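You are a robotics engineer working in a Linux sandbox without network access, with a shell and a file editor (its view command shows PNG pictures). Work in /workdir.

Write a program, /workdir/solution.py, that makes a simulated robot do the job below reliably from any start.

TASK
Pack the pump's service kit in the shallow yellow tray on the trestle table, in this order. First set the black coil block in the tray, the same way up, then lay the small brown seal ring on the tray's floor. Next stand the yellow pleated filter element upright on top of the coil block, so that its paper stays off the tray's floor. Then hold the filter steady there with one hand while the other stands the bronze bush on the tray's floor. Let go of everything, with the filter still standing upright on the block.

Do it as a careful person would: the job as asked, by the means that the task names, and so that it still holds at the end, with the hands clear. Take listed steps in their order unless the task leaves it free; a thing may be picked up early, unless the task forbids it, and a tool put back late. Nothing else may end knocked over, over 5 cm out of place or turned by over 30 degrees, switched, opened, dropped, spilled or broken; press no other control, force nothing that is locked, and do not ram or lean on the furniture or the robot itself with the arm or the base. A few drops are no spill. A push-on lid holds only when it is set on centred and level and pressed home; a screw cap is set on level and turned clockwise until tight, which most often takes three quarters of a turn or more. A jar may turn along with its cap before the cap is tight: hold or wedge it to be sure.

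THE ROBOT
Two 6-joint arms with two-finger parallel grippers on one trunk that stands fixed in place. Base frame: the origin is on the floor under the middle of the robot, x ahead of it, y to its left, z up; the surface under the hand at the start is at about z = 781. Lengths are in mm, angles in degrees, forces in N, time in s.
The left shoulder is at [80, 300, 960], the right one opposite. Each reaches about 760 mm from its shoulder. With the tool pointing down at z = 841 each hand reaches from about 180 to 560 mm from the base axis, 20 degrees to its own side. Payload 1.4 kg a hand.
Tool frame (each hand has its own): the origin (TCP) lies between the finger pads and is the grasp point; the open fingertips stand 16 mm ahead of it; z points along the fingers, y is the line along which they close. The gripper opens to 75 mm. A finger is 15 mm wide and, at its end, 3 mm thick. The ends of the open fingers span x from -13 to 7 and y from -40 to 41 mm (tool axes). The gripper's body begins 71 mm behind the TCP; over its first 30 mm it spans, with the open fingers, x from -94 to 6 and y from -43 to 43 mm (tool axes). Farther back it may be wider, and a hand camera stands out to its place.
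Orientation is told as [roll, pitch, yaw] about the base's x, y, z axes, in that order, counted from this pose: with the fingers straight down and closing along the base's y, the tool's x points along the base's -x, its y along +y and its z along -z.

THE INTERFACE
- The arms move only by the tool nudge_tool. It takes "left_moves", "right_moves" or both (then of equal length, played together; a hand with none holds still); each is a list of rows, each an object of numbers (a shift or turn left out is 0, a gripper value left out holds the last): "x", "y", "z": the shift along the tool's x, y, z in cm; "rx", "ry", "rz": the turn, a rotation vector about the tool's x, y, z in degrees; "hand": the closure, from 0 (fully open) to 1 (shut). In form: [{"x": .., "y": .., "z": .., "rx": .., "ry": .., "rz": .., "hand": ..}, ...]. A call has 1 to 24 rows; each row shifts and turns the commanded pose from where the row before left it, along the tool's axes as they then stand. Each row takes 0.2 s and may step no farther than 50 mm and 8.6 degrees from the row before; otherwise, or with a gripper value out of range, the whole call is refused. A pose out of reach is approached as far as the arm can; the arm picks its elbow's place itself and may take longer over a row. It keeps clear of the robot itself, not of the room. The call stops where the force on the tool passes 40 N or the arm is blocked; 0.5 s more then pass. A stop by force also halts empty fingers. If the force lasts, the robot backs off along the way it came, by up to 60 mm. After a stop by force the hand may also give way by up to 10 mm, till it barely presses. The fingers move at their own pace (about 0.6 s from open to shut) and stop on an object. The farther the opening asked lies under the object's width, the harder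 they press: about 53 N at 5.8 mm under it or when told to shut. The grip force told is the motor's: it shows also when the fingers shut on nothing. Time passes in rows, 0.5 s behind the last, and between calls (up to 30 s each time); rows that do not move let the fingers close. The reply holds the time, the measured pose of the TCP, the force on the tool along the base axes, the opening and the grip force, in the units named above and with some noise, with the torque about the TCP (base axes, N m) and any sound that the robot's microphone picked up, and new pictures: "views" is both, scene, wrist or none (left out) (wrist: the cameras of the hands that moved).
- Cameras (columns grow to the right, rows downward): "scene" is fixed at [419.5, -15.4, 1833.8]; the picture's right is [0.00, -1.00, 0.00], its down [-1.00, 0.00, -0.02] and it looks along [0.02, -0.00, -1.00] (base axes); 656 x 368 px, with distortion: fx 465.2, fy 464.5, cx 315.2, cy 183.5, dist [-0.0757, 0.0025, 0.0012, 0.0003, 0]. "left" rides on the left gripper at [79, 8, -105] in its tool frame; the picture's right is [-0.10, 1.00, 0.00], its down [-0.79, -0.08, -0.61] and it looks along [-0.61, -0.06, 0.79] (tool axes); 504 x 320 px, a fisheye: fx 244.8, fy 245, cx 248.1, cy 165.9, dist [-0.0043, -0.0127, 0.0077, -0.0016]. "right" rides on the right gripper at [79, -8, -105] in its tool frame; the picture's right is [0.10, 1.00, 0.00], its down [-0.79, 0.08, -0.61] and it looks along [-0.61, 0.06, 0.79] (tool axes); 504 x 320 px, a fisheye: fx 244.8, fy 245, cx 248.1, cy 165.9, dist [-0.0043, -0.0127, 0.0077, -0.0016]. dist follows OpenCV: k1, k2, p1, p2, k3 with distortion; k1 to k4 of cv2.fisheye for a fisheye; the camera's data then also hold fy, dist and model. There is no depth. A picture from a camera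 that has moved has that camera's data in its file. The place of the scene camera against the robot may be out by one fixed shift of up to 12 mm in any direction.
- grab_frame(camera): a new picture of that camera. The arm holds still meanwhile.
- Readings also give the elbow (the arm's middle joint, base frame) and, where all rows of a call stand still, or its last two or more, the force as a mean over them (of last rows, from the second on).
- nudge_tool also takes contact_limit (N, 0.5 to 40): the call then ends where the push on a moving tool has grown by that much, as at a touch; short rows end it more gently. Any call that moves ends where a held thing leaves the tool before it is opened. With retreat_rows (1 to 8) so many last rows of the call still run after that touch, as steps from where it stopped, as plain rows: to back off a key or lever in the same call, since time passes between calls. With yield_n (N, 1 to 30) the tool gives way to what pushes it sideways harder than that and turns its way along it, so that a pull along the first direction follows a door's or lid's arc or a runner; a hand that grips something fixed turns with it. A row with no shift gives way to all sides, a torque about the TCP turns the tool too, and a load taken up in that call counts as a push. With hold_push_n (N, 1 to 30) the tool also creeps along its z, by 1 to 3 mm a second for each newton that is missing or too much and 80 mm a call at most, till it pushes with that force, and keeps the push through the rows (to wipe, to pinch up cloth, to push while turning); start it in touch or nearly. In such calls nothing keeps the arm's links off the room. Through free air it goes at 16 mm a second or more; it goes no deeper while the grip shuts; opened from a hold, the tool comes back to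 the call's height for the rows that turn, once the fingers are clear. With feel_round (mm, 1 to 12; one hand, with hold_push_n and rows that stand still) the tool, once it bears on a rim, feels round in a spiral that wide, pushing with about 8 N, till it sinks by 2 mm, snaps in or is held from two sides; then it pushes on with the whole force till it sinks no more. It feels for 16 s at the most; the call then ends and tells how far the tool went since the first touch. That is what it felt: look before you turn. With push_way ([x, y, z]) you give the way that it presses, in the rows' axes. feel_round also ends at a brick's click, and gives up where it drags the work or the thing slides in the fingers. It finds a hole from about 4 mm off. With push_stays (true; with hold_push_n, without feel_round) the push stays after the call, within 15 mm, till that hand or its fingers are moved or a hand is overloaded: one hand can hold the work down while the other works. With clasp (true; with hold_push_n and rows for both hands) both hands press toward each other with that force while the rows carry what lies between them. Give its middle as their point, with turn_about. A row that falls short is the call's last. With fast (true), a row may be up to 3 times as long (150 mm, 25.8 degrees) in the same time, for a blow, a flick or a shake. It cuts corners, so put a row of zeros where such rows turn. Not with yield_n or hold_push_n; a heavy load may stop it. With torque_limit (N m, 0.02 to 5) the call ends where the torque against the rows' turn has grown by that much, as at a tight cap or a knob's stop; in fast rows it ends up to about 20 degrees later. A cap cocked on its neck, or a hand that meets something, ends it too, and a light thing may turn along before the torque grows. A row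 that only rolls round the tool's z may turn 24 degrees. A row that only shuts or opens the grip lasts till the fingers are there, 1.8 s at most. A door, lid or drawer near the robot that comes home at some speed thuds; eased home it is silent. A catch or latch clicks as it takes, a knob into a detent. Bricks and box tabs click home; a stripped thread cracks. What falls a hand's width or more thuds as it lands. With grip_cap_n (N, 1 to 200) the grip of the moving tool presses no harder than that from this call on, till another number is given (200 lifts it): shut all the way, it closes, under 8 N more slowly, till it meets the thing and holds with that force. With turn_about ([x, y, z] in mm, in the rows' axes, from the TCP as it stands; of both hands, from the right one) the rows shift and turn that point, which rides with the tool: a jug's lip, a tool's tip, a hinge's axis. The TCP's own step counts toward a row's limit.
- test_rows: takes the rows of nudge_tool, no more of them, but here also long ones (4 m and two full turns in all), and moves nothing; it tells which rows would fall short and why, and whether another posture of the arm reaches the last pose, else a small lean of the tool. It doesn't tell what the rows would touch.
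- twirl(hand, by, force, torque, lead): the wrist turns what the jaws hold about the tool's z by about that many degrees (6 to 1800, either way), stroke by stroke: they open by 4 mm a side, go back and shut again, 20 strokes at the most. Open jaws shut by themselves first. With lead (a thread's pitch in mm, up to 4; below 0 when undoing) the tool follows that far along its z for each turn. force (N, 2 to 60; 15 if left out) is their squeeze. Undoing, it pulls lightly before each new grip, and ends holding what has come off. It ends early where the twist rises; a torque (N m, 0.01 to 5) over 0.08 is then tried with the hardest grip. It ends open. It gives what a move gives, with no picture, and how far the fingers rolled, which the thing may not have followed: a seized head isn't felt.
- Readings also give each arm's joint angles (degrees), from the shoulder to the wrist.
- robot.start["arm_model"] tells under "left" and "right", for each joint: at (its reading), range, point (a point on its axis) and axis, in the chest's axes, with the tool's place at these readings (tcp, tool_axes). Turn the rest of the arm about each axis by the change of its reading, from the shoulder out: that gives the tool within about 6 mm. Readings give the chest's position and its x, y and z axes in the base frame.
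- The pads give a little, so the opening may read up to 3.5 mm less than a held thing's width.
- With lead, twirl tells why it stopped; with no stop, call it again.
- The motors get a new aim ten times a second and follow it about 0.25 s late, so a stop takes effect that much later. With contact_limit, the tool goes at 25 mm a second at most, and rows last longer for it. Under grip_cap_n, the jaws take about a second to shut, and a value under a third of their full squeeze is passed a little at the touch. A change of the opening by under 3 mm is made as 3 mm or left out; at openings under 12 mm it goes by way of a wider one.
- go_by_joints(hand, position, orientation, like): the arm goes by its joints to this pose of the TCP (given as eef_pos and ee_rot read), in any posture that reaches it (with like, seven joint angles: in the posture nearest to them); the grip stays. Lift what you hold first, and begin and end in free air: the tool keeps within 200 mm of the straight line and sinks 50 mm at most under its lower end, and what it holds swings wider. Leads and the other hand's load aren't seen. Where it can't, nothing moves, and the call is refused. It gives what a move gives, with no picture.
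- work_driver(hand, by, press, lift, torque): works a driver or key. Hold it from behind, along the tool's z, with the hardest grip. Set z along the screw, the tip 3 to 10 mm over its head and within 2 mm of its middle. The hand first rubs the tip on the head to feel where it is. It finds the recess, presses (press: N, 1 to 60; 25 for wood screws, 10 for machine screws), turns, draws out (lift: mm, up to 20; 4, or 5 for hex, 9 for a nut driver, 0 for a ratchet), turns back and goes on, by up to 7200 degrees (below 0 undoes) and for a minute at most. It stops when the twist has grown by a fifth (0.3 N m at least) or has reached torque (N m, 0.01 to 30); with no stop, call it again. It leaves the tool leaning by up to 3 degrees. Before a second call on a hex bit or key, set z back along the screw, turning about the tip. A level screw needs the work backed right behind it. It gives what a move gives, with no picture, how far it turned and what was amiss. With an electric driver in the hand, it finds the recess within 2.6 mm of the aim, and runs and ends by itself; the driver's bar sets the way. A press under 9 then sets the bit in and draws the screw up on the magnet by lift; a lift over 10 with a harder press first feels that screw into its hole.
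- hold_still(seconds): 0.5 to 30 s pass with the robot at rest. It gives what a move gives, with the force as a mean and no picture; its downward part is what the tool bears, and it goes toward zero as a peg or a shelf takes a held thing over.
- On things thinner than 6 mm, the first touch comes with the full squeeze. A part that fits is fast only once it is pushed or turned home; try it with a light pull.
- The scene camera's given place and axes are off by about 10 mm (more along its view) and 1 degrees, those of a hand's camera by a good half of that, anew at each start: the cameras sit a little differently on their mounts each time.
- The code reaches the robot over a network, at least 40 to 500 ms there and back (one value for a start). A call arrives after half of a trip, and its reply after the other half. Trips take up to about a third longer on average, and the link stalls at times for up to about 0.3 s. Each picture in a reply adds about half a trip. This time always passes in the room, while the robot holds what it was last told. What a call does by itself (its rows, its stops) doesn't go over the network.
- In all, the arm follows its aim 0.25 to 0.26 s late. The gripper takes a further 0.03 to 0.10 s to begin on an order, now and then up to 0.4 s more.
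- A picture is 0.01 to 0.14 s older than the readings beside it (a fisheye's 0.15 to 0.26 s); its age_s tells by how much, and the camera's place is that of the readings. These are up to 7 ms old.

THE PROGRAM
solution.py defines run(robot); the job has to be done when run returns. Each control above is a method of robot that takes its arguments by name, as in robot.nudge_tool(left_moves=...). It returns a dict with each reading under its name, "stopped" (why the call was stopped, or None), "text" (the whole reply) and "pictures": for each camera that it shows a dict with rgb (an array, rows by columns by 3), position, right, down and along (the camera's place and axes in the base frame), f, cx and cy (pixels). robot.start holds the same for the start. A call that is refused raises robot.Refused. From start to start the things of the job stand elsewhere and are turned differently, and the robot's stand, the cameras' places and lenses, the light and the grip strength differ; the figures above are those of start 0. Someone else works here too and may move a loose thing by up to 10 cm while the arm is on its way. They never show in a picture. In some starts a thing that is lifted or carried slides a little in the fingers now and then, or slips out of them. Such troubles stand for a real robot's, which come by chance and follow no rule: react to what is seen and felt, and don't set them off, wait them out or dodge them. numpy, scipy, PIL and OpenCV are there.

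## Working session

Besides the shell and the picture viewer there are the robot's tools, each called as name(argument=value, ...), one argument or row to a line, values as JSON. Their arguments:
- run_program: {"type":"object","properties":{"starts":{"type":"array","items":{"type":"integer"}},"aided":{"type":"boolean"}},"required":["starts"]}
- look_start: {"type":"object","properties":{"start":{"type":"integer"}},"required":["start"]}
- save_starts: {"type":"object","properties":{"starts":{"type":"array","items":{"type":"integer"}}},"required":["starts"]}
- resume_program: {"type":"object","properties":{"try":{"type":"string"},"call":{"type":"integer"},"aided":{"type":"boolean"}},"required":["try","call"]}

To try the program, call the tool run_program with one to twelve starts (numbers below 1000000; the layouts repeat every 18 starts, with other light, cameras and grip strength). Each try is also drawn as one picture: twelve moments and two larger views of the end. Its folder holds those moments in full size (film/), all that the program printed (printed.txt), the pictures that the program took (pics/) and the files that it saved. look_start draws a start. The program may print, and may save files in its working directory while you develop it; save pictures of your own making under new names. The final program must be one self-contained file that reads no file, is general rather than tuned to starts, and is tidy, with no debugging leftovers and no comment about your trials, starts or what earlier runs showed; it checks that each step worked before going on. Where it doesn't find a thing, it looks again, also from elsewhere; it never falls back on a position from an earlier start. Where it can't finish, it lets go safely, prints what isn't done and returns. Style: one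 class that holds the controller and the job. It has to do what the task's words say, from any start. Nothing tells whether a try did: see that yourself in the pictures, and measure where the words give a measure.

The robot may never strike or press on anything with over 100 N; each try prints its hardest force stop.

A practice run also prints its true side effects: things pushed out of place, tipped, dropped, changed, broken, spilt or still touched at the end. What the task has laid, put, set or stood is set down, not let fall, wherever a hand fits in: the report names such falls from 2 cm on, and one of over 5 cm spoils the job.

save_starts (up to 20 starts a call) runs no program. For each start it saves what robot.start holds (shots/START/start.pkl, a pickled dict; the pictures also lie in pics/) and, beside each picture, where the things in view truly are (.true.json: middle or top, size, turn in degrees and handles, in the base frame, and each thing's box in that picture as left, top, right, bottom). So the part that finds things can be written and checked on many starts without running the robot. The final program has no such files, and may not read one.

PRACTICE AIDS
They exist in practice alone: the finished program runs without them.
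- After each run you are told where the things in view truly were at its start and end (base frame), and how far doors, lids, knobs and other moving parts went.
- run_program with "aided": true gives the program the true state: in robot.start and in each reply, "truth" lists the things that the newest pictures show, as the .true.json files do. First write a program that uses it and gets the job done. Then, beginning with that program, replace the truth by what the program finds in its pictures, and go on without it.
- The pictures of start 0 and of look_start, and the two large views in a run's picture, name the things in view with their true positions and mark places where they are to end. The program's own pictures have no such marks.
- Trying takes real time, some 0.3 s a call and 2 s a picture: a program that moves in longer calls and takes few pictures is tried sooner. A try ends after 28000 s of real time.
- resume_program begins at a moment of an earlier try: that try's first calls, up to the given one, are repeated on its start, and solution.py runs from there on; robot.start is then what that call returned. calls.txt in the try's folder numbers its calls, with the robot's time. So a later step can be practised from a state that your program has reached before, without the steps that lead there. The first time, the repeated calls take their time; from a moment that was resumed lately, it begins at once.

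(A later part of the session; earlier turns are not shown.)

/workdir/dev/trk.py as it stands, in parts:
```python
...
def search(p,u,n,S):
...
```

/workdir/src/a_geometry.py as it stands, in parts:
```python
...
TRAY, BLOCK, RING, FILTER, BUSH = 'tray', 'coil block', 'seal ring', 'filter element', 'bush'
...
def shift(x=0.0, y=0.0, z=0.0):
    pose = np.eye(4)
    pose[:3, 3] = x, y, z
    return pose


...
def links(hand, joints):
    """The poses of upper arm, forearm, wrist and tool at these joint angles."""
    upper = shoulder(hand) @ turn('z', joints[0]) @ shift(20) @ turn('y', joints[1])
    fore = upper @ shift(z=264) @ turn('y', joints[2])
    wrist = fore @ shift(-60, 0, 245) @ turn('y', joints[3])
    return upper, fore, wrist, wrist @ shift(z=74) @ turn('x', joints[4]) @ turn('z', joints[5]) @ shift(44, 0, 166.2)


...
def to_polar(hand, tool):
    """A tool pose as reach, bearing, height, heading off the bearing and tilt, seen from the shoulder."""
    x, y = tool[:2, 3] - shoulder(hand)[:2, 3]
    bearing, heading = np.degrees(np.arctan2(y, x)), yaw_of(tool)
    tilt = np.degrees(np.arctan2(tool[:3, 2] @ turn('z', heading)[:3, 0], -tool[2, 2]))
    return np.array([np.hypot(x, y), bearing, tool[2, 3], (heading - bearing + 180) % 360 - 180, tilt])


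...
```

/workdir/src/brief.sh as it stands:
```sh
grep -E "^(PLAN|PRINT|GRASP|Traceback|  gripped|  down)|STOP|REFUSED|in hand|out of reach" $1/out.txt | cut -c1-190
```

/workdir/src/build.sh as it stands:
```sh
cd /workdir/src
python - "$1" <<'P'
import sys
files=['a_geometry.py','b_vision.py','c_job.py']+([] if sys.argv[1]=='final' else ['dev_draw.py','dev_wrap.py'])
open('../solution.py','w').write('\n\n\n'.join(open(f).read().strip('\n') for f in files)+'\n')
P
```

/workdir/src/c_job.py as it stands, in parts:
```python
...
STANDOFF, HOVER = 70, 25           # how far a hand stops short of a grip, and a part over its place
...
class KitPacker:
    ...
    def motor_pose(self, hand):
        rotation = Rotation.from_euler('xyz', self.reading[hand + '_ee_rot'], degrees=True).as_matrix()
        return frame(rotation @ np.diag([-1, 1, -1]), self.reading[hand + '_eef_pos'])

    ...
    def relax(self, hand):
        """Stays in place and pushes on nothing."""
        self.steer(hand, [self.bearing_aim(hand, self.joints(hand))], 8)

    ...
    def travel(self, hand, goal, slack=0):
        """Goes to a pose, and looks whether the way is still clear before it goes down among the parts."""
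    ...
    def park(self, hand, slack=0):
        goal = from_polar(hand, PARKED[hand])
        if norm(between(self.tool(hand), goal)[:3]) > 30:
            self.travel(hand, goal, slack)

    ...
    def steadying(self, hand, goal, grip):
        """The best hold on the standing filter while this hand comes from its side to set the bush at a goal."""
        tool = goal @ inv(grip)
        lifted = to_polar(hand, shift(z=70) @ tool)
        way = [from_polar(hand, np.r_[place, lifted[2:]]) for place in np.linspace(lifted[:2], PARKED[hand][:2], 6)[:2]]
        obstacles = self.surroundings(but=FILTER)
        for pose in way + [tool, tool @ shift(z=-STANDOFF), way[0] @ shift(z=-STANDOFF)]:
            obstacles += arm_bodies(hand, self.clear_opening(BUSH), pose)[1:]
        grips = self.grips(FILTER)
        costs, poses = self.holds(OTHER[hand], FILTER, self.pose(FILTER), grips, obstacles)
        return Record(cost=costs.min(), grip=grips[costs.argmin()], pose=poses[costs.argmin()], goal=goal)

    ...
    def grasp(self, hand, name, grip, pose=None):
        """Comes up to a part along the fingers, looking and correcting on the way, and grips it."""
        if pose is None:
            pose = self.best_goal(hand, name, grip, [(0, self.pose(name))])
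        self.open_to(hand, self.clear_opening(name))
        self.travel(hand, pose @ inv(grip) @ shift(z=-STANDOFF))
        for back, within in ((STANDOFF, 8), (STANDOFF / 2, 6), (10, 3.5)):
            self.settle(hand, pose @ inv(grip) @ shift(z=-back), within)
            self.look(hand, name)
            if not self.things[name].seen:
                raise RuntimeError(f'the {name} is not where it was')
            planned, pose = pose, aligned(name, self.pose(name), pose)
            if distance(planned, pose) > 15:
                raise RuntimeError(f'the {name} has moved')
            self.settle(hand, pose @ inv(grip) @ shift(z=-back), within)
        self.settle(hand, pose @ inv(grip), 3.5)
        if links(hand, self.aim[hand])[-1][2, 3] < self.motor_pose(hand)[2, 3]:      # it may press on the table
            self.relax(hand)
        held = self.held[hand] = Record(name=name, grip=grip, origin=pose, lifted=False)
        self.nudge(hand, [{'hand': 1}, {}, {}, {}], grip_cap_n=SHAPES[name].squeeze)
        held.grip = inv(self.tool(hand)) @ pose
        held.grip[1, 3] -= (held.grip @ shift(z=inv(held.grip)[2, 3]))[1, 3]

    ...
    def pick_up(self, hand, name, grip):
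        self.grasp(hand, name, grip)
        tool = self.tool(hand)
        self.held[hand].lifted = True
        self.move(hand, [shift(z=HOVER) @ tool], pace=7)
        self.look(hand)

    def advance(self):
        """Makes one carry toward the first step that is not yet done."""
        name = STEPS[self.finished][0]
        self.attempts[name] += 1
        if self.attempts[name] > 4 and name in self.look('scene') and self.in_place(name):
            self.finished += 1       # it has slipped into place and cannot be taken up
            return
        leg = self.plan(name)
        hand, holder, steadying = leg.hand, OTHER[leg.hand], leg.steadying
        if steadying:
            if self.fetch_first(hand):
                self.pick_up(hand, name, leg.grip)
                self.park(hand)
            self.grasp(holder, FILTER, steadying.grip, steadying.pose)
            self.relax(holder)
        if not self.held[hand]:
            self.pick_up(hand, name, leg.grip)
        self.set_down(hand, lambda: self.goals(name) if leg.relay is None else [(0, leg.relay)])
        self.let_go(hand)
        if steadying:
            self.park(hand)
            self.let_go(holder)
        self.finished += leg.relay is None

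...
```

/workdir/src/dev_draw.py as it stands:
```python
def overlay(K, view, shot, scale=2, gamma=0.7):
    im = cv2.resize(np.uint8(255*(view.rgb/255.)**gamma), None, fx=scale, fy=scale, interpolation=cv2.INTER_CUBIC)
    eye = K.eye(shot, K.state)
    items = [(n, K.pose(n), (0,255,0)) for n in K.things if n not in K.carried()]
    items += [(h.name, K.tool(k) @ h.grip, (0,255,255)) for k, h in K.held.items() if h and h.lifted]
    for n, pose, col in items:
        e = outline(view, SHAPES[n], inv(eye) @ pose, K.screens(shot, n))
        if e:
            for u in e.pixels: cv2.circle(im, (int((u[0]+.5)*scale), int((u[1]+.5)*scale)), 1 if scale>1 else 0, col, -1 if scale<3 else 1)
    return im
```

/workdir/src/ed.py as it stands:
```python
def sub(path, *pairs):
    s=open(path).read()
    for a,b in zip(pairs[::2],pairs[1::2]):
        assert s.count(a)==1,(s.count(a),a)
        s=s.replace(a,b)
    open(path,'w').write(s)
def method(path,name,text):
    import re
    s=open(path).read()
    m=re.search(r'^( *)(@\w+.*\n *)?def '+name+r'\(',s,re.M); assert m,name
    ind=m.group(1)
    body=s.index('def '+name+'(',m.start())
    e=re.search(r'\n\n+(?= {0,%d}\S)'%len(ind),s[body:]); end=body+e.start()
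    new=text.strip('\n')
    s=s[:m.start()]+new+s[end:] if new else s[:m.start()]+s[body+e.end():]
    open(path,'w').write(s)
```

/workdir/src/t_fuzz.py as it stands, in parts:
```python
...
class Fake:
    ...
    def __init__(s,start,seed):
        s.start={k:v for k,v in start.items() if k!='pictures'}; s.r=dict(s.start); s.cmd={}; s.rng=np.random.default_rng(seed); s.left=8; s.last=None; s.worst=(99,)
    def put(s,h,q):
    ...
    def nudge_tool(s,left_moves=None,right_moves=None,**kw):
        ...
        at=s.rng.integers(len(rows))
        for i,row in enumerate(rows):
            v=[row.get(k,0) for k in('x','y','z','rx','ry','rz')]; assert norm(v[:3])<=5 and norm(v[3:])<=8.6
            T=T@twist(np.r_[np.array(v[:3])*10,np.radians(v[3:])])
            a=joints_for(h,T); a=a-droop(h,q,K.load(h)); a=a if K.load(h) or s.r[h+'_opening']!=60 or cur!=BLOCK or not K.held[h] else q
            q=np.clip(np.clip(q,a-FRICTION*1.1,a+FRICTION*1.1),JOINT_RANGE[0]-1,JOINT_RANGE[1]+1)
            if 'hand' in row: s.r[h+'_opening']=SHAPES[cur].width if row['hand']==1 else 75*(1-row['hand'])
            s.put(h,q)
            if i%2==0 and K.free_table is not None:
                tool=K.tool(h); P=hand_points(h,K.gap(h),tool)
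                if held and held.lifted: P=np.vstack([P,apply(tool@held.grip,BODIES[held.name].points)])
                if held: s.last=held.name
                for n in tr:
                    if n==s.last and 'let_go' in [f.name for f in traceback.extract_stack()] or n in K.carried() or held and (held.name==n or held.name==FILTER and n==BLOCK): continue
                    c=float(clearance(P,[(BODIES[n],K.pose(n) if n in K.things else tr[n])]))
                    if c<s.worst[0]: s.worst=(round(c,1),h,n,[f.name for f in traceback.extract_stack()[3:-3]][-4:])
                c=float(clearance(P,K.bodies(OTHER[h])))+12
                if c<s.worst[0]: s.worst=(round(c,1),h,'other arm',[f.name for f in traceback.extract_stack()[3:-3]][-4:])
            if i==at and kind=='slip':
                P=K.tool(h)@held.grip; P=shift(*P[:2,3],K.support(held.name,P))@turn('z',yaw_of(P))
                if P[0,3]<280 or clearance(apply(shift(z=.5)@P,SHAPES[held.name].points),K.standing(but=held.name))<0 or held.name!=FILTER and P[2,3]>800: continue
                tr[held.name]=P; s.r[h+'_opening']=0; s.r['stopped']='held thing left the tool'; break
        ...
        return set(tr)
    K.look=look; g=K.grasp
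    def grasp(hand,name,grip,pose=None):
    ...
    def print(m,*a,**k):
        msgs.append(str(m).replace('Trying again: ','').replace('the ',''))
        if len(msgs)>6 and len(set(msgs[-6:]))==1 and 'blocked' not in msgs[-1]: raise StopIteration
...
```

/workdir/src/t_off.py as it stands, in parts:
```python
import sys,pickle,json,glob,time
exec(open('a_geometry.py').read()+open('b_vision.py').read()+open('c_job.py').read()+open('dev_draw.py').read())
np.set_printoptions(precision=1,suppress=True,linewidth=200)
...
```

View /tmp/m.png

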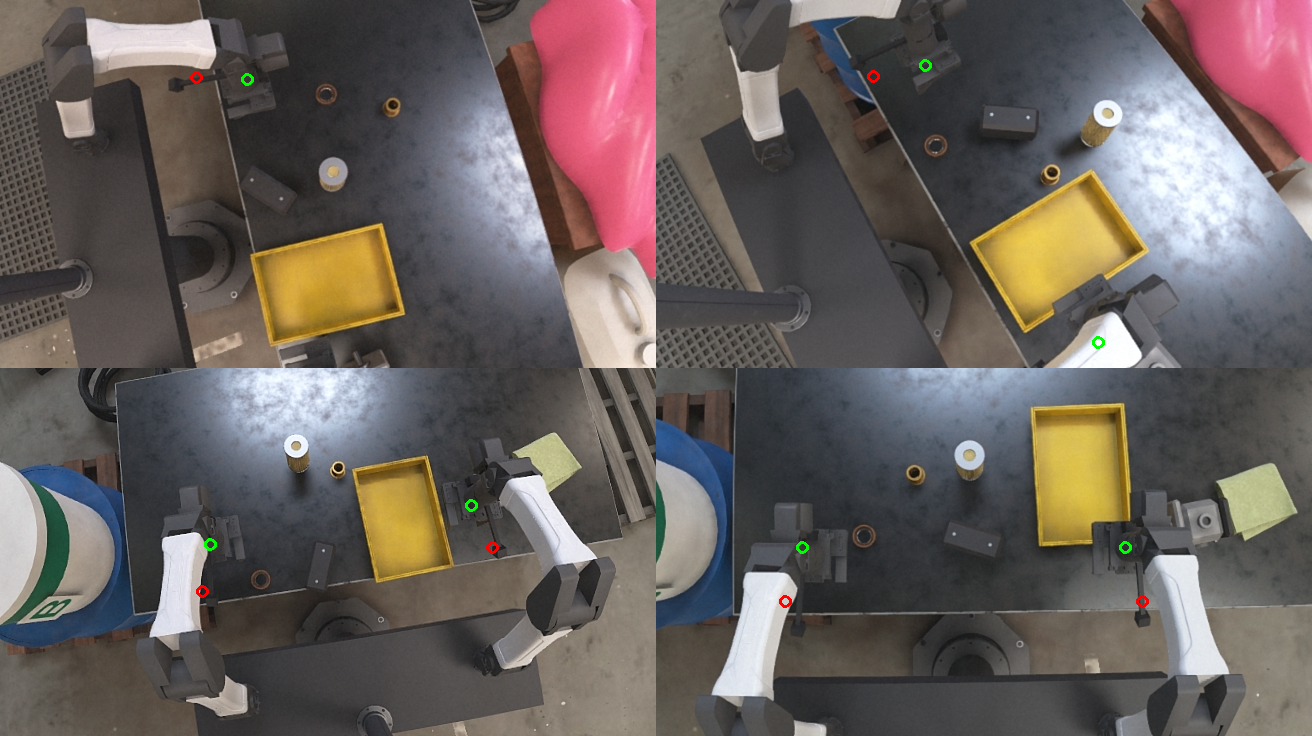

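```bash
cd /workdir/src; export PYTHONPATH=$PYTHONPATH:.; python - <<'P'
from ed import *
sub('c_job.py',
"""        if links(hand, self.aim[hand])[-1][2, 3] < self.motor_pose(hand)[2, 3]:      # it may press on the table
            self.relax(hand)
""",
"""        if name == RING:         # it is so flat that the fingertips may be pressing on the table
            self.relax(hand)
""",
"lifted = to_polar(hand, shift(z=70) @ tool)","lifted = to_polar(hand, shift(z=STANDOFF) @ tool)",
"""                self.pick_up(hand, name, leg.grip)
                self.park(hand)
""",
"""                self.pick_up(hand, name, leg.grip)
                self.travel(hand, shift(z=STANDOFF) @ steadying.goal @ inv(leg.grip))
""")
P
cat > t_ff.py <<'P'
# planner dry run that forces "fetch first" and reports the least room between the arms and to the parts
src=open('t_fuzz.py').read().replace("s.left=8","s.left=0").replace("K.look=look;","K.look=look; ff=K.fetch_first; K.fetch_first=lambda h: True if 'advance' in [f.name for f in traceback.extract_stack()[-2:]] else ff(h);")
src=src.replace("if i%2==0 and K.free_table is not None:","if K.finished==3 and not {'lower','let_go'}&{f.name for f in traceback.extract_stack()}:").replace("if n==s.last and","if K.held[h] is None and 'grasp' in [f.name for f in traceback.extract_stack()] and n==cur or n==s.last and")
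exec(src)
P
export OMP_NUM_THREADS=1; time (python t_ff.py 3 9 0 1 5 11 13 > /tmp/a.txt 2>&1 & python t_ff.py 14 12 7 8 15 16 > /tmp/b.txt 2>&1; wait); cat /tmp/a.txt /tmp/b.txt
```

```text
3 OK   [] (16.6, 'left', 'filter element', ['park', 'travel', 'cross', 'move']) [66s]
9 OK   [] (8.0, 'right', 'tray', ['advance', 'pick_up', 'grasp']) [83s]
0 OK   [] (8.1, 'left', 'tray', ['park', 'travel', 'cross', 'move']) [28s]
1 OK   [] (10.6, 'left', 'tray', ['park', 'travel', 'cross', 'move']) [54s]
5 OK   [] (15.2, 'left', 'tray', ['park', 'travel', 'cross', 'move']) [50s]
11 OK   [] (7.0, 'left', 'tray', ['park', 'travel', 'cross', 'move']) [47s]
13 OK   [] (16.0, 'left', 'tray', ['park', 'travel', 'cross', 'move']) [57s]
14 OK   [] (8.1, 'left', 'tray', ['advance', 'pick_up', 'grasp']) [67s]
12 OK   [] (22.2, 'right', 'bush', ['park', 'travel', 'cross', 'move']) [70s]
7 OK   [] (12.1, 'left', 'tray', ['park', 'travel', 'cross', 'move']) [84s]
8 OK   [] (11.0, 'left', 'tray', ['park', 'travel', 'cross', 'move']) [69s]
15 OK   [] (11.8, 'left', 'tray', ['park', 'travel', 'cross', 'move']) [63s]
16 OK   [] (16.4, 'left', 'filter element', ['park', 'travel', 'cross', 'move']) [74s]
real	7m9.345s
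user	13m4.819s
sys	0m18.914s
```

```bash
cd /workdir/src; bash build.sh
```

```text
(no output)
```

run_program(
  starts=[111,21,27,212,219,315,320,218],
  aided=true,
)

```text
start 111: the program ran to its end; ended at 866 s after 345 calls; force stops 0; side effects: none; picture: runs/014_start111/film.png
truly, at the start (base frame, mm): coil block middle [424.0, 92.0, 813.0], turned -47.0 degrees; kit tray middle [504.0, -148.0, 803.0], turned 179.0 degrees; small shaft seal middle [615.0, 296.0, 786.0], turned 94.0 degrees; filter element middle [577.0, 87.0, 841.0], turned 165.0 degrees; large bronze bush middle [762.0, 222.0, 798.0], turned 13.0 degrees; gear pump middle [542.0, -379.0, 837.0], turned -80.0 degrees; yellow rag middle [603.0, -567.0, 792.0], its own corners [[521.0, -515.0, 784.0], [520.0, -527.0, 789.0], [507.0, -537.0, 791.0], [525.0, -513.0, 801.0]], 28% lying open
truly, at the end (base frame, mm): coil block middle [447.0, -113.0, 817.0], turned -1.0 degrees; kit tray middle [504.0, -148.0, 803.0], turned 179.0 degrees; small shaft seal middle [503.0, -189.0, 790.0], turned -48.0 degrees; filter element middle [454.0, -123.0, 910.0], turned 142.0 degrees; large bronze bush middle [607.0, -166.0, 802.0], turned -2.0 degrees; gear pump middle [542.0, -379.0, 837.0], turned -80.0 degrees; yellow rag middle [603.0, -567.0, 792.0], its own corners [[521.0, -515.0, 784.0], [520.0, -527.0, 789.0], [507.0, -537.0, 791.0], [525.0, -513.0, 801.0]], 28% lying open
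Trying again: the coil block is not in the fingers.
Trying again: the seal ring has moved.
Trying again: the bush is not in the fingers.
The kit is packed.

start 21: the program ran to its end; ended at 607 s after 262 calls; force stops 0; side effects: none; picture: runs/014_start21/film.png
truly, at the start (base frame, mm): coil block middle [424.0, 92.0, 813.0], turned -47.0 degrees; kit tray middle [504.0, -148.0, 803.0], turned 179.0 degrees; small shaft seal middle [615.0, 296.0, 786.0], turned 94.0 degrees; filter element middle [577.0, 87.0, 841.0], turned 165.0 degrees; large bronze bush middle [762.0, 222.0, 798.0], turned 13.0 degrees; gear pump middle [542.0, -379.0, 837.0], turned -80.0 degrees; yellow rag middle [603.0, -567.0, 792.0], its own corners [[521.0, -515.0, 784.0], [520.0, -527.0, 789.0], [507.0, -537.0, 791.0], [525.0, -513.0, 801.0]], 28% lying open
truly, at the end (base frame, mm): coil block middle [447.0, -110.0, 817.0], turned 0.0 degrees; kit tray middle [504.0, -148.0, 803.0], turned 179.0 degrees; small shaft seal middle [504.0, -188.0, 790.0], turned -46.0 degrees; filter element middle [446.0, -114.0, 910.0], turned 141.0 degrees; large bronze bush middle [607.0, -167.0, 802.0], turned -35.0 degrees; gear pump middle [542.0, -379.0, 837.0], turned -80.0 degrees; yellow rag middle [603.0, -567.0, 792.0], its own corners [[521.0, -515.0, 784.0], [520.0, -527.0, 789.0], [507.0, -537.0, 791.0], [525.0, -513.0, 801.0]], 28% lying open
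The kit is packed.

start 27: the program ran to its end; ended at 471 s after 183 calls; force stops 0; side effects: none; picture: runs/014_start27/film.png
truly, at the start (base frame, mm): coil block middle [539.0, 132.0, 813.0], turned 145.0 degrees; kit tray middle [481.0, -163.0, 803.0], turned 1.0 degrees; small shaft seal middle [372.0, 176.0, 786.0], turned 82.0 degrees; filter element middle [702.0, 16.0, 841.0], turned 49.0 degrees; large bronze bush middle [559.0, -17.0, 798.0], turned -107.0 degrees; gear pump middle [492.0, -429.0, 837.0], turned -80.0 degrees; yellow rag middle [553.0, -617.0, 792.0], its own corners [[471.0, -565.0, 784.0], [470.0, -577.0, 789.0], [457.0, -587.0, 791.0], [475.0, -563.0, 801.0]], 28% lying open
truly, at the end (base frame, mm): coil block middle [422.0, -125.0, 817.0], turned -179.0 degrees; kit tray middle [481.0, -163.0, 803.0], turned 1.0 degrees; small shaft seal middle [578.0, -106.0, 790.0], turned 91.0 degrees; filter element middle [423.0, -129.0, 910.0], turned 24.0 degrees; large bronze bush middle [574.0, -204.0, 802.0], turned -81.0 degrees; gear pump middle [492.0, -429.0, 837.0], turned -80.0 degrees; yellow rag middle [553.0, -617.0, 792.0], its own corners [[471.0, -565.0, 784.0], [470.0, -577.0, 789.0], [457.0, -587.0, 791.0], [475.0, -563.0, 801.0]], 28% lying open
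The kit is packed.

start 212: the program ran to its end; ended at 452 s after 189 calls; force stops 0; side effects: none; picture: runs/014_start212/film.png
truly, at the start (base frame, mm): coil block middle [355.0, 72.0, 813.0], turned 159.0 degrees; kit tray middle [450.0, -164.0, 803.0], turned -178.0 degrees; small shaft seal middle [346.0, 235.0, 786.0], turned 47.0 degrees; filter element middle [657.0, 86.0, 841.0], turned 25.0 degrees; large bronze bush middle [614.0, -19.0, 798.0], turned -77.0 degrees; gear pump middle [492.0, -429.0, 837.0], turned -80.0 degrees; yellow rag middle [553.0, -617.0, 792.0], its own corners [[471.0, -565.0, 784.0], [470.0, -577.0, 789.0], [457.0, -587.0, 791.0], [475.0, -563.0, 801.0]], 28% lying open
truly, at the end (base frame, mm): coil block middle [388.0, -205.0, 817.0], turned -177.0 degrees; kit tray middle [450.0, -164.0, 803.0], turned -178.0 degrees; small shaft seal middle [387.0, -126.0, 790.0], turned -3.0 degrees; filter element middle [387.0, -208.0, 910.0], turned -14.0 degrees; large bronze bush middle [511.0, -145.0, 802.0], turned -92.0 degrees; gear pump middle [492.0, -429.0, 837.0], turned -80.0 degrees; yellow rag middle [553.0, -617.0, 792.0], its own corners [[471.0, -565.0, 784.0], [470.0, -577.0, 789.0], [457.0, -587.0, 791.0], [475.0, -563.0, 801.0]], 28% lying open; hardener pail middle [500.0, 810.0, 924.0], turned -60.0 degrees; pail lid middle [500.0, 810.0, 1075.0], turned -60.0 degrees
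The kit is packed.

start 219: the program ran to its end; ended at 816 s after 319 calls; force stops 0; side effects: none; picture: runs/014_start219/film.png
truly, at the start (base frame, mm): coil block middle [424.0, 92.0, 813.0], turned -47.0 degrees; kit tray middle [504.0, -148.0, 803.0], turned 179.0 degrees; small shaft seal middle [615.0, 296.0, 786.0], turned 94.0 degrees; filter element middle [577.0, 87.0, 841.0], turned 165.0 degrees; large bronze bush middle [762.0, 222.0, 798.0], turned 13.0 degrees; gear pump middle [542.0, -379.0, 837.0], turned -80.0 degrees; yellow rag middle [603.0, -567.0, 792.0], its own corners [[521.0, -515.0, 784.0], [520.0, -527.0, 789.0], [507.0, -537.0, 791.0], [525.0, -513.0, 801.0]], 28% lying open
truly, at the end (base frame, mm): coil block middle [447.0, -113.0, 817.0], turned 0.0 degrees; kit tray middle [506.0, -146.0, 803.0], turned -180.0 degrees; small shaft seal middle [496.0, -189.0, 790.0], turned -63.0 degrees; filter element middle [445.0, -116.0, 910.0], turned 141.0 degrees; large bronze bush middle [612.0, -163.0, 802.0], turned -5.0 degrees; gear pump middle [542.0, -379.0, 837.0], turned -80.0 degrees; yellow rag middle [603.0, -567.0, 792.0], its own corners [[521.0, -515.0, 784.0], [520.0, -527.0, 789.0], [507.0, -537.0, 791.0], [525.0, -513.0, 801.0]], 28% lying open
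Trying again: the seal ring has moved.
The kit is packed.

start 315: the program ran to its end; ended at 443 s after 183 calls; force stops 0; side effects: none; picture: runs/014_start315/film.png
truly, at the start (base frame, mm): coil block middle [539.0, 132.0, 813.0], turned 145.0 degrees; kit tray middle [481.0, -163.0, 803.0], turned 1.0 degrees; small shaft seal middle [372.0, 176.0, 786.0], turned 82.0 degrees; filter element middle [702.0, 16.0, 841.0], turned 49.0 degrees; large bronze bush middle [559.0, -17.0, 798.0], turned -107.0 degrees; gear pump middle [492.0, -429.0, 837.0], turned -80.0 degrees; yellow rag middle [553.0, -617.0, 792.0], its own corners [[471.0, -565.0, 784.0], [470.0, -577.0, 789.0], [457.0, -587.0, 791.0], [475.0, -563.0, 801.0]], 28% lying open
truly, at the end (base frame, mm): coil block middle [423.0, -126.0, 817.0], turned -179.0 degrees; kit tray middle [482.0, -163.0, 803.0], turned 1.0 degrees; small shaft seal middle [574.0, -109.0, 790.0], turned 90.0 degrees; filter element middle [427.0, -131.0, 910.0], turned 24.0 degrees; large bronze bush middle [578.0, -202.0, 802.0], turned -81.0 degrees; gear pump middle [492.0, -429.0, 837.0], turned -80.0 degrees; yellow rag middle [553.0, -617.0, 792.0], its own corners [[471.0, -565.0, 784.0], [470.0, -577.0, 789.0], [457.0, -587.0, 791.0], [475.0, -563.0, 801.0]], 28% lying open
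The kit is packed.

start 320: the program ran to its end; ended at 467 s after 195 calls; force stops 0; side effects: none; picture: runs/014_start320/film.png
truly, at the start (base frame, mm): coil block middle [355.0, 72.0, 813.0], turned 159.0 degrees; kit tray middle [450.0, -164.0, 803.0], turned -178.0 degrees; small shaft seal middle [346.0, 235.0, 786.0], turned 47.0 degrees; filter element middle [657.0, 86.0, 841.0], turned 25.0 degrees; large bronze bush middle [614.0, -19.0, 798.0], turned -77.0 degrees; gear pump middle [492.0, -429.0, 837.0], turned -80.0 degrees; yellow rag middle [553.0, -617.0, 792.0], its own corners [[471.0, -565.0, 784.0], [470.0, -577.0, 789.0], [457.0, -587.0, 791.0], [475.0, -563.0, 801.0]], 28% lying open
truly, at the end (base frame, mm): coil block middle [389.0, -205.0, 817.0], turned -177.0 degrees; kit tray middle [450.0, -164.0, 803.0], turned -178.0 degrees; small shaft seal middle [389.0, -128.0, 790.0], turned -7.0 degrees; filter element middle [390.0, -205.0, 910.0], turned -12.0 degrees; large bronze bush middle [521.0, -161.0, 802.0], turned -93.0 degrees; gear pump middle [492.0, -429.0, 837.0], turned -80.0 degrees; yellow rag middle [553.0, -617.0, 792.0], its own corners [[471.0, -565.0, 784.0], [470.0, -577.0, 789.0], [457.0, -587.0, 791.0], [475.0, -563.0, 801.0]], 28% lying open; hardener pail middle [500.0, 810.0, 924.0], turned -60.0 degrees; pail lid middle [500.0, 810.0, 1075.0], turned -60.0 degrees
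Trying again: the coil block is not where it was.
The kit is packed.

start 218: the program ran to its end; ended at 499 s after 219 calls; force stops 0; side effects: none; picture: runs/014_start218/film.png
truly, at the start (base frame, mm): coil block middle [368.0, 21.0, 813.0], turned -95.0 degrees; kit tray middle [417.0, -252.0, 803.0], turned 0.0 degrees; small shaft seal middle [488.0, 124.0, 786.0], turned -17.0 degrees; filter element middle [537.0, 24.0, 841.0], turned 170.0 degrees; large bronze bush middle [669.0, 107.0, 798.0], turned -128.0 degrees; gear pump middle [492.0, -479.0, 837.0], turned -80.0 degrees; yellow rag middle [553.0, -667.0, 792.0], its own corners [[471.0, -615.0, 784.0], [470.0, -627.0, 789.0], [457.0, -637.0, 791.0], [475.0, -613.0, 801.0]], 28% lying open
truly, at the end (base frame, mm): coil block middle [480.0, -291.0, 817.0], turned 180.0 degrees; kit tray middle [417.0, -252.0, 803.0], turned 0.0 degrees; small shaft seal middle [415.0, -212.0, 790.0], turned -45.0 degrees; filter element middle [486.0, -288.0, 910.0], turned 136.0 degrees; large bronze bush middle [359.0, -237.0, 802.0], turned 161.0 degrees; gear pump middle [492.0, -479.0, 837.0], turned -80.0 degrees; yellow rag middle [553.0, -667.0, 792.0], its own corners [[471.0, -615.0, 784.0], [470.0, -627.0, 789.0], [457.0, -637.0, 791.0], [475.0, -613.0, 801.0]], 28% lying open; hardener pail middle [500.0, 760.0, 924.0], turned -60.0 degrees; pail lid middle [500.0, 760.0, 1075.0], turned -60.0 degrees
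The kit is packed.
```

```bash
cd /workdir/runs; for r in 014_start111 014_start219; do echo == $r; bash ../src/brief.sh $r | grep -v "in hand"; grep -n -B14 -A3 "ring has moved" $r/out.txt | cut -c1-170; done
```

```text
== 014_start111
PLAN coil block () left  (44.0s)
GRASP left coil block
  gripped at [418.  -30.3 821.1 -16.3  38.3] TCP in part [ 3.1  0.  40.1]
    #38 t122 l 19 rows [469.2  58.2 929.5] F [ 2.5 -0.6  1.6] op 0.0 45.4  STOP stopped in row 18 (left hand): the held thing left the tool; the commanded pose is now the measured one
PRINT Trying again: the coil block is not in the fingers.
PLAN coil block () left  (0.3s)
GRASP left coil block
  gripped at [418.6 -30.1 820.2 -14.2  44.3] TCP in part [ 1.6  0.  39.5]
  down at [565.8 -47.2 825.8  46.7  44.7] part [ 442.5 -115.8  785.8] in tray [ 57.7 -34.2   5. ]
PLAN seal ring () left relay (8.5s)
GRASP left seal ring
  gripped at [542.3  -0.3 799.4   0.   19.6] TCP in part [-6.6 -0.  18.5]
  down at [452.4 -34.3 797.9  -0.3  19.2] part [439.1  41.5 779.4] in tray [  61.8 -190.7   -1.5]
PLAN seal ring () right  (1.2s)
GRASP right seal ring
PRINT Trying again: the seal ring has moved.
PLAN seal ring () left relay (2.3s)
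GRASP left seal ring
  gripped at [512.8 -32.8 799.6  15.5  38.5] TCP in part [-4.2 -0.  18.8]
  down at [456.9 -34.4 801.1   0.   38.9] part [440.5  39.4 782.4] in tray [  60.2 -188.4    1.4]
PLAN seal ring () right  (1.2s)
GRASP right seal ring
  gripped at [509.3  41.7 798.4   0.2  20.5] TCP in part [-0.2 -0.  17.7]
  down at [452.2  14.2 801.9 -59.9  20.5] part [ 498.5 -189.3  784.2] in tray [ 1.1 40.3  3.2]
PLAN filter element () left  (0.2s)
GRASP left filter element
  gripped at [559.1 -22.5 864.1  -0.   38.9] TCP in part [ 4.3  0.  81.8]
  down at [580.4 -47.2 933.8   0.   41.4] part [ 454.  -125.8  852.5] in tray [ 46.  -23.1  71.4]
PLAN bush () left relay (13.2s)
GRASP left bush
  gripped at [700.9  -6.6 818.5   0.5  55. ] TCP in part [-10.3  -0.1  37.9]
    #242 t605 l 4 rows [761.4 216.6 879.1] F [-3.4  0.7 -3.1] op 12.0 0.1  STOP stopped in row 4 (left hand): the held thing left the tool; the commanded pose is now the measured one
PRINT Trying again: the bush is not in the fingers.
PLAN bush () left relay (13.5s)
GRASP left bush
  gripped at [683.3  -6.8 813.2   0.1  55.2] TCP in part [-7.3 -0.  32. ]
  down at [510.1 -30.6 813.4   0.1  53.8] part [503.7  37.8 783.2] in tray [  -2.4 -187.1    2. ]
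PLAN bush () right  (7.7s)
GRASP right bush
  gripped at [557.   37.2 805.2 -30.2  30. ] TCP in part [-1.   0.  24.3]
GRASP left filter element
  gripped at [578.1 -47.3 929.1   0.   73.8] TCP in part [ 0.9 -0.  79.6]
  down at [562.6  13.9 810.5   0.2  29.7] part [ 607.5 -163.4  785.2] in tray [-107.7   13.8    4. ]
PRINT The kit is packed.
254-    #116 t298 r 3 rows [ 328.2 -403.5  973.4] F [-0.3  0.1  0.1] op 67.0 0.0  
255-    #117 t304 r 24 rows [420.4  17.8 968.5] F [-1.9 -2.3 -1.1] op 67.0 0.1  
256-    #118 t305 r 1 rows [420.6  17.6 968.6] F [-0.6 -0.4 -0.4] op 67.0 0.0  
257-         miss [-3.2  1.6 -4.4] [-0.7  0.7  0.1]
258-    #119 look right want []: fing 0.81, coil 0.86, tray 0.85, seal 0.82, filt 0.76  (1.3s)
259-    #120 t310 r 11 rows [425.6  19.6 867.1] F [0.5 0.3 1.8] op 67.0 0.2  
260-         miss [1.7 2.8 3.5] [-0.  -0.8  0.2]
261-    #121 look right want ['seal']: tray 0.87, seal 0.81, coil 0.80, filt 0.71  (1.4s)
262-        seal ring [438.8  40.7 781.1]  err[-5.2 -1.3  0.1]
263-      TRUTH moved seal ring [444.0, 42.0, 786.0] -> [501.0, 23.0, 786.0] tilt 0
264-    #122 t314 r 8 rows [433.5  24.  830.6] F [-6.  -4.2 -0. ] op 67.0 0.1  
265-         miss [-0.4 -0.9 -1.2] [0.1 0.2 0.2]
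266-    #123 look right want ['seal']: tray 0.87, coil 0.86, filt 0.67, seal 0.80  (1.3s)
267-        seal ring [495.1  22.1 781. ] NEW err[-5.9 -0.9 -0. ]
268:PRINT Trying again: the seal ring has moved.
269-    #124 t319 r 14 rows [432.2  21.4 973.6] F [-7.1 -5.4 -3.2] op 67.0 0.1  
270-         miss [-0.9 -1.5 -0.8] [ 0.   0.1 -0. ]
271-    #125 t324 r 24 rows [ 333.4 -401.9  974.6] F [ 3.5 -0.8  1.8] op 67.0 0.1  
== 014_start219
PLAN coil block () left  (43.3s)
GRASP left coil block
  gripped at [420.9 -30.2 820.2 -16.7  38. ] TCP in part [ 1.4  0.  39.3]
  down at [569.1 -47.4 826.7  46.2  38.6] part [ 444.  -120.   787.4] in tray [ 58.4 -30.8   6.4]
PLAN seal ring () left relay (10.8s)
GRASP left seal ring
  gripped at [550.6  -0.6 799.4   0.2  20.4] TCP in part [-3.7 -0.  18.4]
  down at [440.3 -31.3 797.2   0.4  20.1] part [439.3  69.2 778.8] in tray [  65.3 -219.9   -2.3]
PLAN seal ring () right  (1.3s)
GRASP right seal ring
PRINT Trying again: the seal ring has moved.
PLAN seal ring () left relay (1.8s)
GRASP left seal ring
  gripped at [390.1 -21.9 797.   -0.1   9.6] TCP in part [-2.8  0.  16.2]
  down at [439.8 -31.3 797.2 -15.2   8.9] part [437.6  69.7 780.9] in tray [  66.7 -219.9   -0.2]
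PLAN seal ring () right  (1.3s)
GRASP right seal ring
  gripped at [522.6  44.4 798.9   0.3  20.2] TCP in part [-6.3 -0.  17.9]
  down at [447.2  14.8 802.2 -75.6  19.7] part [ 494.9 -191.2  784.2] in tray [ 6.4 40.9  3.2]
PLAN filter element () left  (0.3s)
GRASP left filter element
  gripped at [563.1 -22.6 862.8  -0.1  38.6] TCP in part [ 3.9 -0.  80.4]
  down at [573.8 -47.4 932.    0.2  36.9] part [ 445.3 -119.1  853.4] in tray [ 57.6 -30.7  72.3]
PLAN bush () left relay (11.8s)
GRASP left bush
  gripped at [699.7  -6.6 815.9   0.3  54.4] TCP in part [-11.8  -0.   35.1]
  down at [510.3 -30.6 814.8   0.1  55.3] part [508.3  34.9 780. ] in tray [  -3.6 -185.5   -1.1]
PLAN bush () right  (9.8s)
GRASP right bush
  gripped at [557.   37.1 805.6 -29.7  30.3] TCP in part [-1.7 -0.  24.8]
GRASP left filter element
  gripped at [570.8 -47.5 928.5 -14.9  54.8] TCP in part [ 1.9 -0.  78.1]
  down at [564.8  13.6 809.8   0.5  28.9] part [ 615.8 -164.9  782.7] in tray [-112.2   13.7    1.7]
PRINT The kit is packed.
228-    #106 t295 r 2 rows [403.6  31.9 979.4] F [-1.6 -1.5 -0.8] op 67.0 0.0  
229-         miss [-5.   2.  -0.5] [-0.4 -0.  -0.2]
230-    #107 look right want []: fing 0.76, coil 0.84, tray 0.83, seal 0.80, filt 0.75  (1.4s)
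231-    #108 t299 r 9 rows [422.6  48.5 867.9] F [0.1 0.4 1.9] op 67.0 0.1  
232-         miss [-0.2  3.4  3.2] [-0.2 -0.1 -0. ]
233-    #109 look right want ['seal']: tray 0.85, seal 0.80, coil 0.77, filt 0.76  (1.2s)
234-        seal ring [439.6  68.7 781. ]  err[-2.4 -2.3 -0. ]
235-    #110 t302 r 4 rows [422.3  42.4 858.3] F [ 5.   5.3 -0.3] op 67.0 0.1  
236-         miss [-1.6 -2.2 -6.6] [ 0.1  0.6 -0.1]
237-      TRUTH moved seal ring [442.0, 71.0, 786.0] -> [427.0, 156.0, 786.0] tilt 0
238-    #111 t305 r 8 rows [433.9  52.6 829.4] F [-6.4 -5.9 -0. ] op 67.0 0.0  
239-         miss [ 1.4 -0.5 -2.7] [0.2 0.2 0.2]
240-    #112 look right want ['seal']: tray 0.85, filt 0.63, seal 0.69  (1.1s)
241-        seal ring [425.  154.3 781. ] NEW err[-2.  -1.7  0. ]
242:PRINT Trying again: the seal ring has moved.
243-    #113 t310 r 12 rows [418.9  38.4 969. ] F [-6.2 -5.8 -2.4] op 67.0 0.0  
244-         miss [-0.5  0.9 -5.1] [-0.1 -0.  -0.2]
245-    #114 t315 r 24 rows [ 330.8 -402.8  977. ] F [3.2 0.4 0.7] op 67.0 0.1  
```

```bash
cd /workdir/runs; awk '/GRASP left filter/{c++} c>=1' 014_start111/out.txt | grep -n "TRUTH moved filter\|GRASP\|LET GO\|gripped\|down at\|filter element \[" | cut -c1-170
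```

```text
1:GRASP left filter element
9:        filter element [572.2  86.7 782.3]  err[-4.8 -0.3  1.5]
13:        filter element [572.2  86.7 782.2]  err[-4.8 -0.3  1.5]
17:        filter element [572.2  86.8 782.2]  err[-4.8 -0.2  1.5]
21:  gripped at [559.1 -22.5 864.1  -0.   38.9] TCP in part [ 4.3  0.  81.8]
22:      TRUTH moved filter element [577.0, 88.0, 841.0] -> [575.0, 89.0, 860.0] tilt 1
28:      TRUTH moved filter element [575.0, 89.0, 860.0] -> [574.0, 89.0, 957.0] tilt 0
31:      TRUTH moved filter element [574.0, 89.0, 957.0] -> [448.0, -115.0, 955.0] tilt 0
34:      TRUTH moved filter element [448.0, -115.0, 955.0] -> [447.0, -111.0, 919.0] tilt 1
38:      TRUTH moved filter element [447.0, -111.0, 919.0] -> [449.0, -113.0, 934.0] tilt 1
43:      TRUTH moved filter element [449.0, -113.0, 935.0] -> [447.0, -114.0, 923.0] tilt 0
50:      TRUTH moved filter element [447.0, -114.0, 919.0] -> [451.0, -117.0, 910.0] tilt 0
56:  down at [580.4 -47.2 933.8   0.   41.4] part [ 454.  -125.8  852.5] in tray [ 46.  -23.1  71.4]
57:LET GO left
62:        filter element [ 452.  -123.6  850. ]  err[-4.  -1.6  0.3]
72:        filter element [ 451.9 -123.4  850. ]  err[-4.1 -1.4  0.3]
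77:GRASP left bush
99:  gripped at [700.9  -6.6 818.5   0.5  55. ] TCP in part [-10.3  -0.1  37.9]
109:LET GO left
121:        filter element [ 451.9 -123.3  850. ]  err[-4.1 -1.3  0.3]
126:GRASP left bush
147:  gripped at [683.3  -6.8 813.2   0.1  55.2] TCP in part [-7.3 -0.  32. ]
178:  down at [510.1 -30.6 813.4   0.1  53.8] part [503.7  37.8 783.2] in tray [  -2.4 -187.1    2. ]
179:LET GO left
191:        filter element [ 451.8 -123.2  849.6]  err[-4.2 -1.2 -0.1]
196:GRASP right bush
223:  gripped at [557.   37.2 805.2 -30.2  30. ] TCP in part [-1.   0.  24.3]
240:GRASP left filter element
249:        filter element [ 457.1 -128.2  849.9] NEW err[ 1.1 -6.2  0.1]
253:        filter element [ 456.3 -128.2  849.8]  err[ 0.3 -6.2  0.1]
257:        filter element [ 452.  -123.6  849.5] NEW err[-4.  -1.6 -0.2]
267:  gripped at [578.1 -47.3 929.1   0.   73.8] TCP in part [ 0.9 -0.  79.6]
308:  down at [562.6  13.9 810.5   0.2  29.7] part [ 607.5 -163.4  785.2] in tray [-107.7   13.8    4. ]
309:LET GO right
319:LET GO left
324:        filter element [ 450.1 -121.3  849.3]  err[-3.9  1.7 -0.5]
332:        filter element [ 450.1 -121.7  849.3]  err[-3.9  1.3 -0.5]
```

```bash
cd /workdir/runs; awk '/GRASP left filter/{c++} c>=1' 014_start111/out.txt | sed -n 33,64p | cut -c1-170; python - <<'P'
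import glob,re,numpy as np
for f in sorted(glob.glob('*/out.txt')):
    L=open(f).read().split('\n'); n=None; out=[]
    for i,l in enumerate(L):
        if l.startswith('GRASP'): last=l
        if 'gripped at' in l and not (L[i+1].startswith('GRASP') or L[i+2].startswith('GRASP')): pass
        if 'down at' in l:
            j=i-1; k=0
            while ' miss ' not in L[j]: k+=L[j].lstrip().startswith('#'); j-=1
            P=[np.array(re.search(r'rows \[([^\]]*)\]',x).group(1).split(),float) for x in L[j-1:i] if 'rows [' in x]
            z=float(re.search(r'part \[([^\]]*)\]',l).group(1).split()[2])
            out.append('%s%d:%.0f/%.0f'%('F' if z>830 else '',k,np.linalg.norm((P[-1]-P[0])[:2]),(P[-1]-P[0])[2]))
    if f[:3]>='008': print(f[:-8],*out)
P
```

```text
         miss [-0.1 -1.8  0.6] [ 0.5  0.5 -0.1]
      TRUTH moved filter element [448.0, -115.0, 955.0] -> [447.0, -111.0, 919.0] tilt 1
    #209 t519 l 5 rows [ 448.4 -124.3  954.4] F [ 5.  -5.4 -0.9] op 58.4 17.0  
         miss [ -0.8   0.9 -14. ] [-0.   1.7 -0.2]
    #210 look scene want []: tray 0.90, bush 0.68, seal 0.58, coil 0.56  (2.4s)
      TRUTH moved filter element [447.0, -111.0, 919.0] -> [449.0, -113.0, 934.0] tilt 1
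    #211 t523 l 5 rows [ 449.5 -125.9  970.2] F [ 1.2 -0.5 -2.8] op 58.4 17.9  
         miss [ 0.4 -1.   1.5] [-0.  -0.4  0.1]
      in hand: change [ 1.2  0.  -0.1] [ 0.1 -1.1  0. ] err[-5.9 -2.1  1.6] TILT 1 tilt 1.5
    #212 look left want []: tray 0.84, coil 0.79  (1.1s)
      TRUTH moved filter element [449.0, -113.0, 935.0] -> [447.0, -114.0, 923.0] tilt 0
    #213 t527 l 9 rows [ 448.2 -126.8  957.5] F [-4.4  5.  -2. ] op 58.4 17.3  
         miss [-0.6 -1.2  3.6] [ 0.3 -0.8  0. ]
    #214 t528 l 4 rows [ 448.5 -125.8  953. ] F [-5.9  6.4 -3.3] op 58.4 17.6  
         miss [-0.4 -0.1 -0.8] [ 0.2 -0.1  0. ]
      in hand: change [-0.2 -0.   0.5] [ 0.  -0.1  0. ] err[-5.   0.1  0.9] tilt 0.3
    #215 look left want []: tray 0.84, coil 0.78  (1.8s)
      TRUTH moved filter element [447.0, -114.0, 919.0] -> [451.0, -117.0, 910.0] tilt 0
    #216 t533 l 9 rows [ 452.9 -129.4  944.1] F [ 3.4 -4.2  2.8] op 58.4 17.7  
         miss [ 4.1 -3.8  1. ] [ 0.  -1.4  0. ]
    #217 t534 l 3 rows [ 454.7 -131.7  944.2] F [ 4.1 -4.5  3.5] op 58.4 17.8  
    #218 t536 l 3 rows [ 456.1 -133.4  944.4] F [ 2.3 -2.5  3.1] op 58.4 17.8  
    #219 t538 l 5 rows [ 456.8 -134.1  945.5] F [ 3.6 -3.9  0.9] op 58.4 17.7  
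  down at [580.4 -47.2 933.8   0.   41.4] part [ 454.  -125.8  852.5] in tray [ 46.  -23.1  71.4]
LET GO left
    #220 t539 l 3 rows [ 456.6 -134.3  945.3] F [ 1.6 -1.7  0.3] op 75.0 0.1  
    #221 t542 l 10 rows [ 426.4 -100.1 1010. ] F [ 5.2 -5.7  1.9] op 75.0 0.0  
         miss [ 0.8 -0.7  4.1] [-0.1 -1.2 -0.1]
    #222 look left want ['filt']: tray 0.80, coil 0.74, filt 0.66  (1.6s)
        filter element [ 452.  -123.6  850. ]  err[-4.  -1.6  0.3]
    #223 t546 l 7 rows [ 423.1  -95.6 1053.9] F [-5.2  6.  -3.8] op 75.0 0.0  
         miss [-3.5  3.9  4. ] [-0.1 -0.   0.1]Traceback (most recent call last):
  File "<stdin>", line 9, in <module>
IndexError: list index out of range
```

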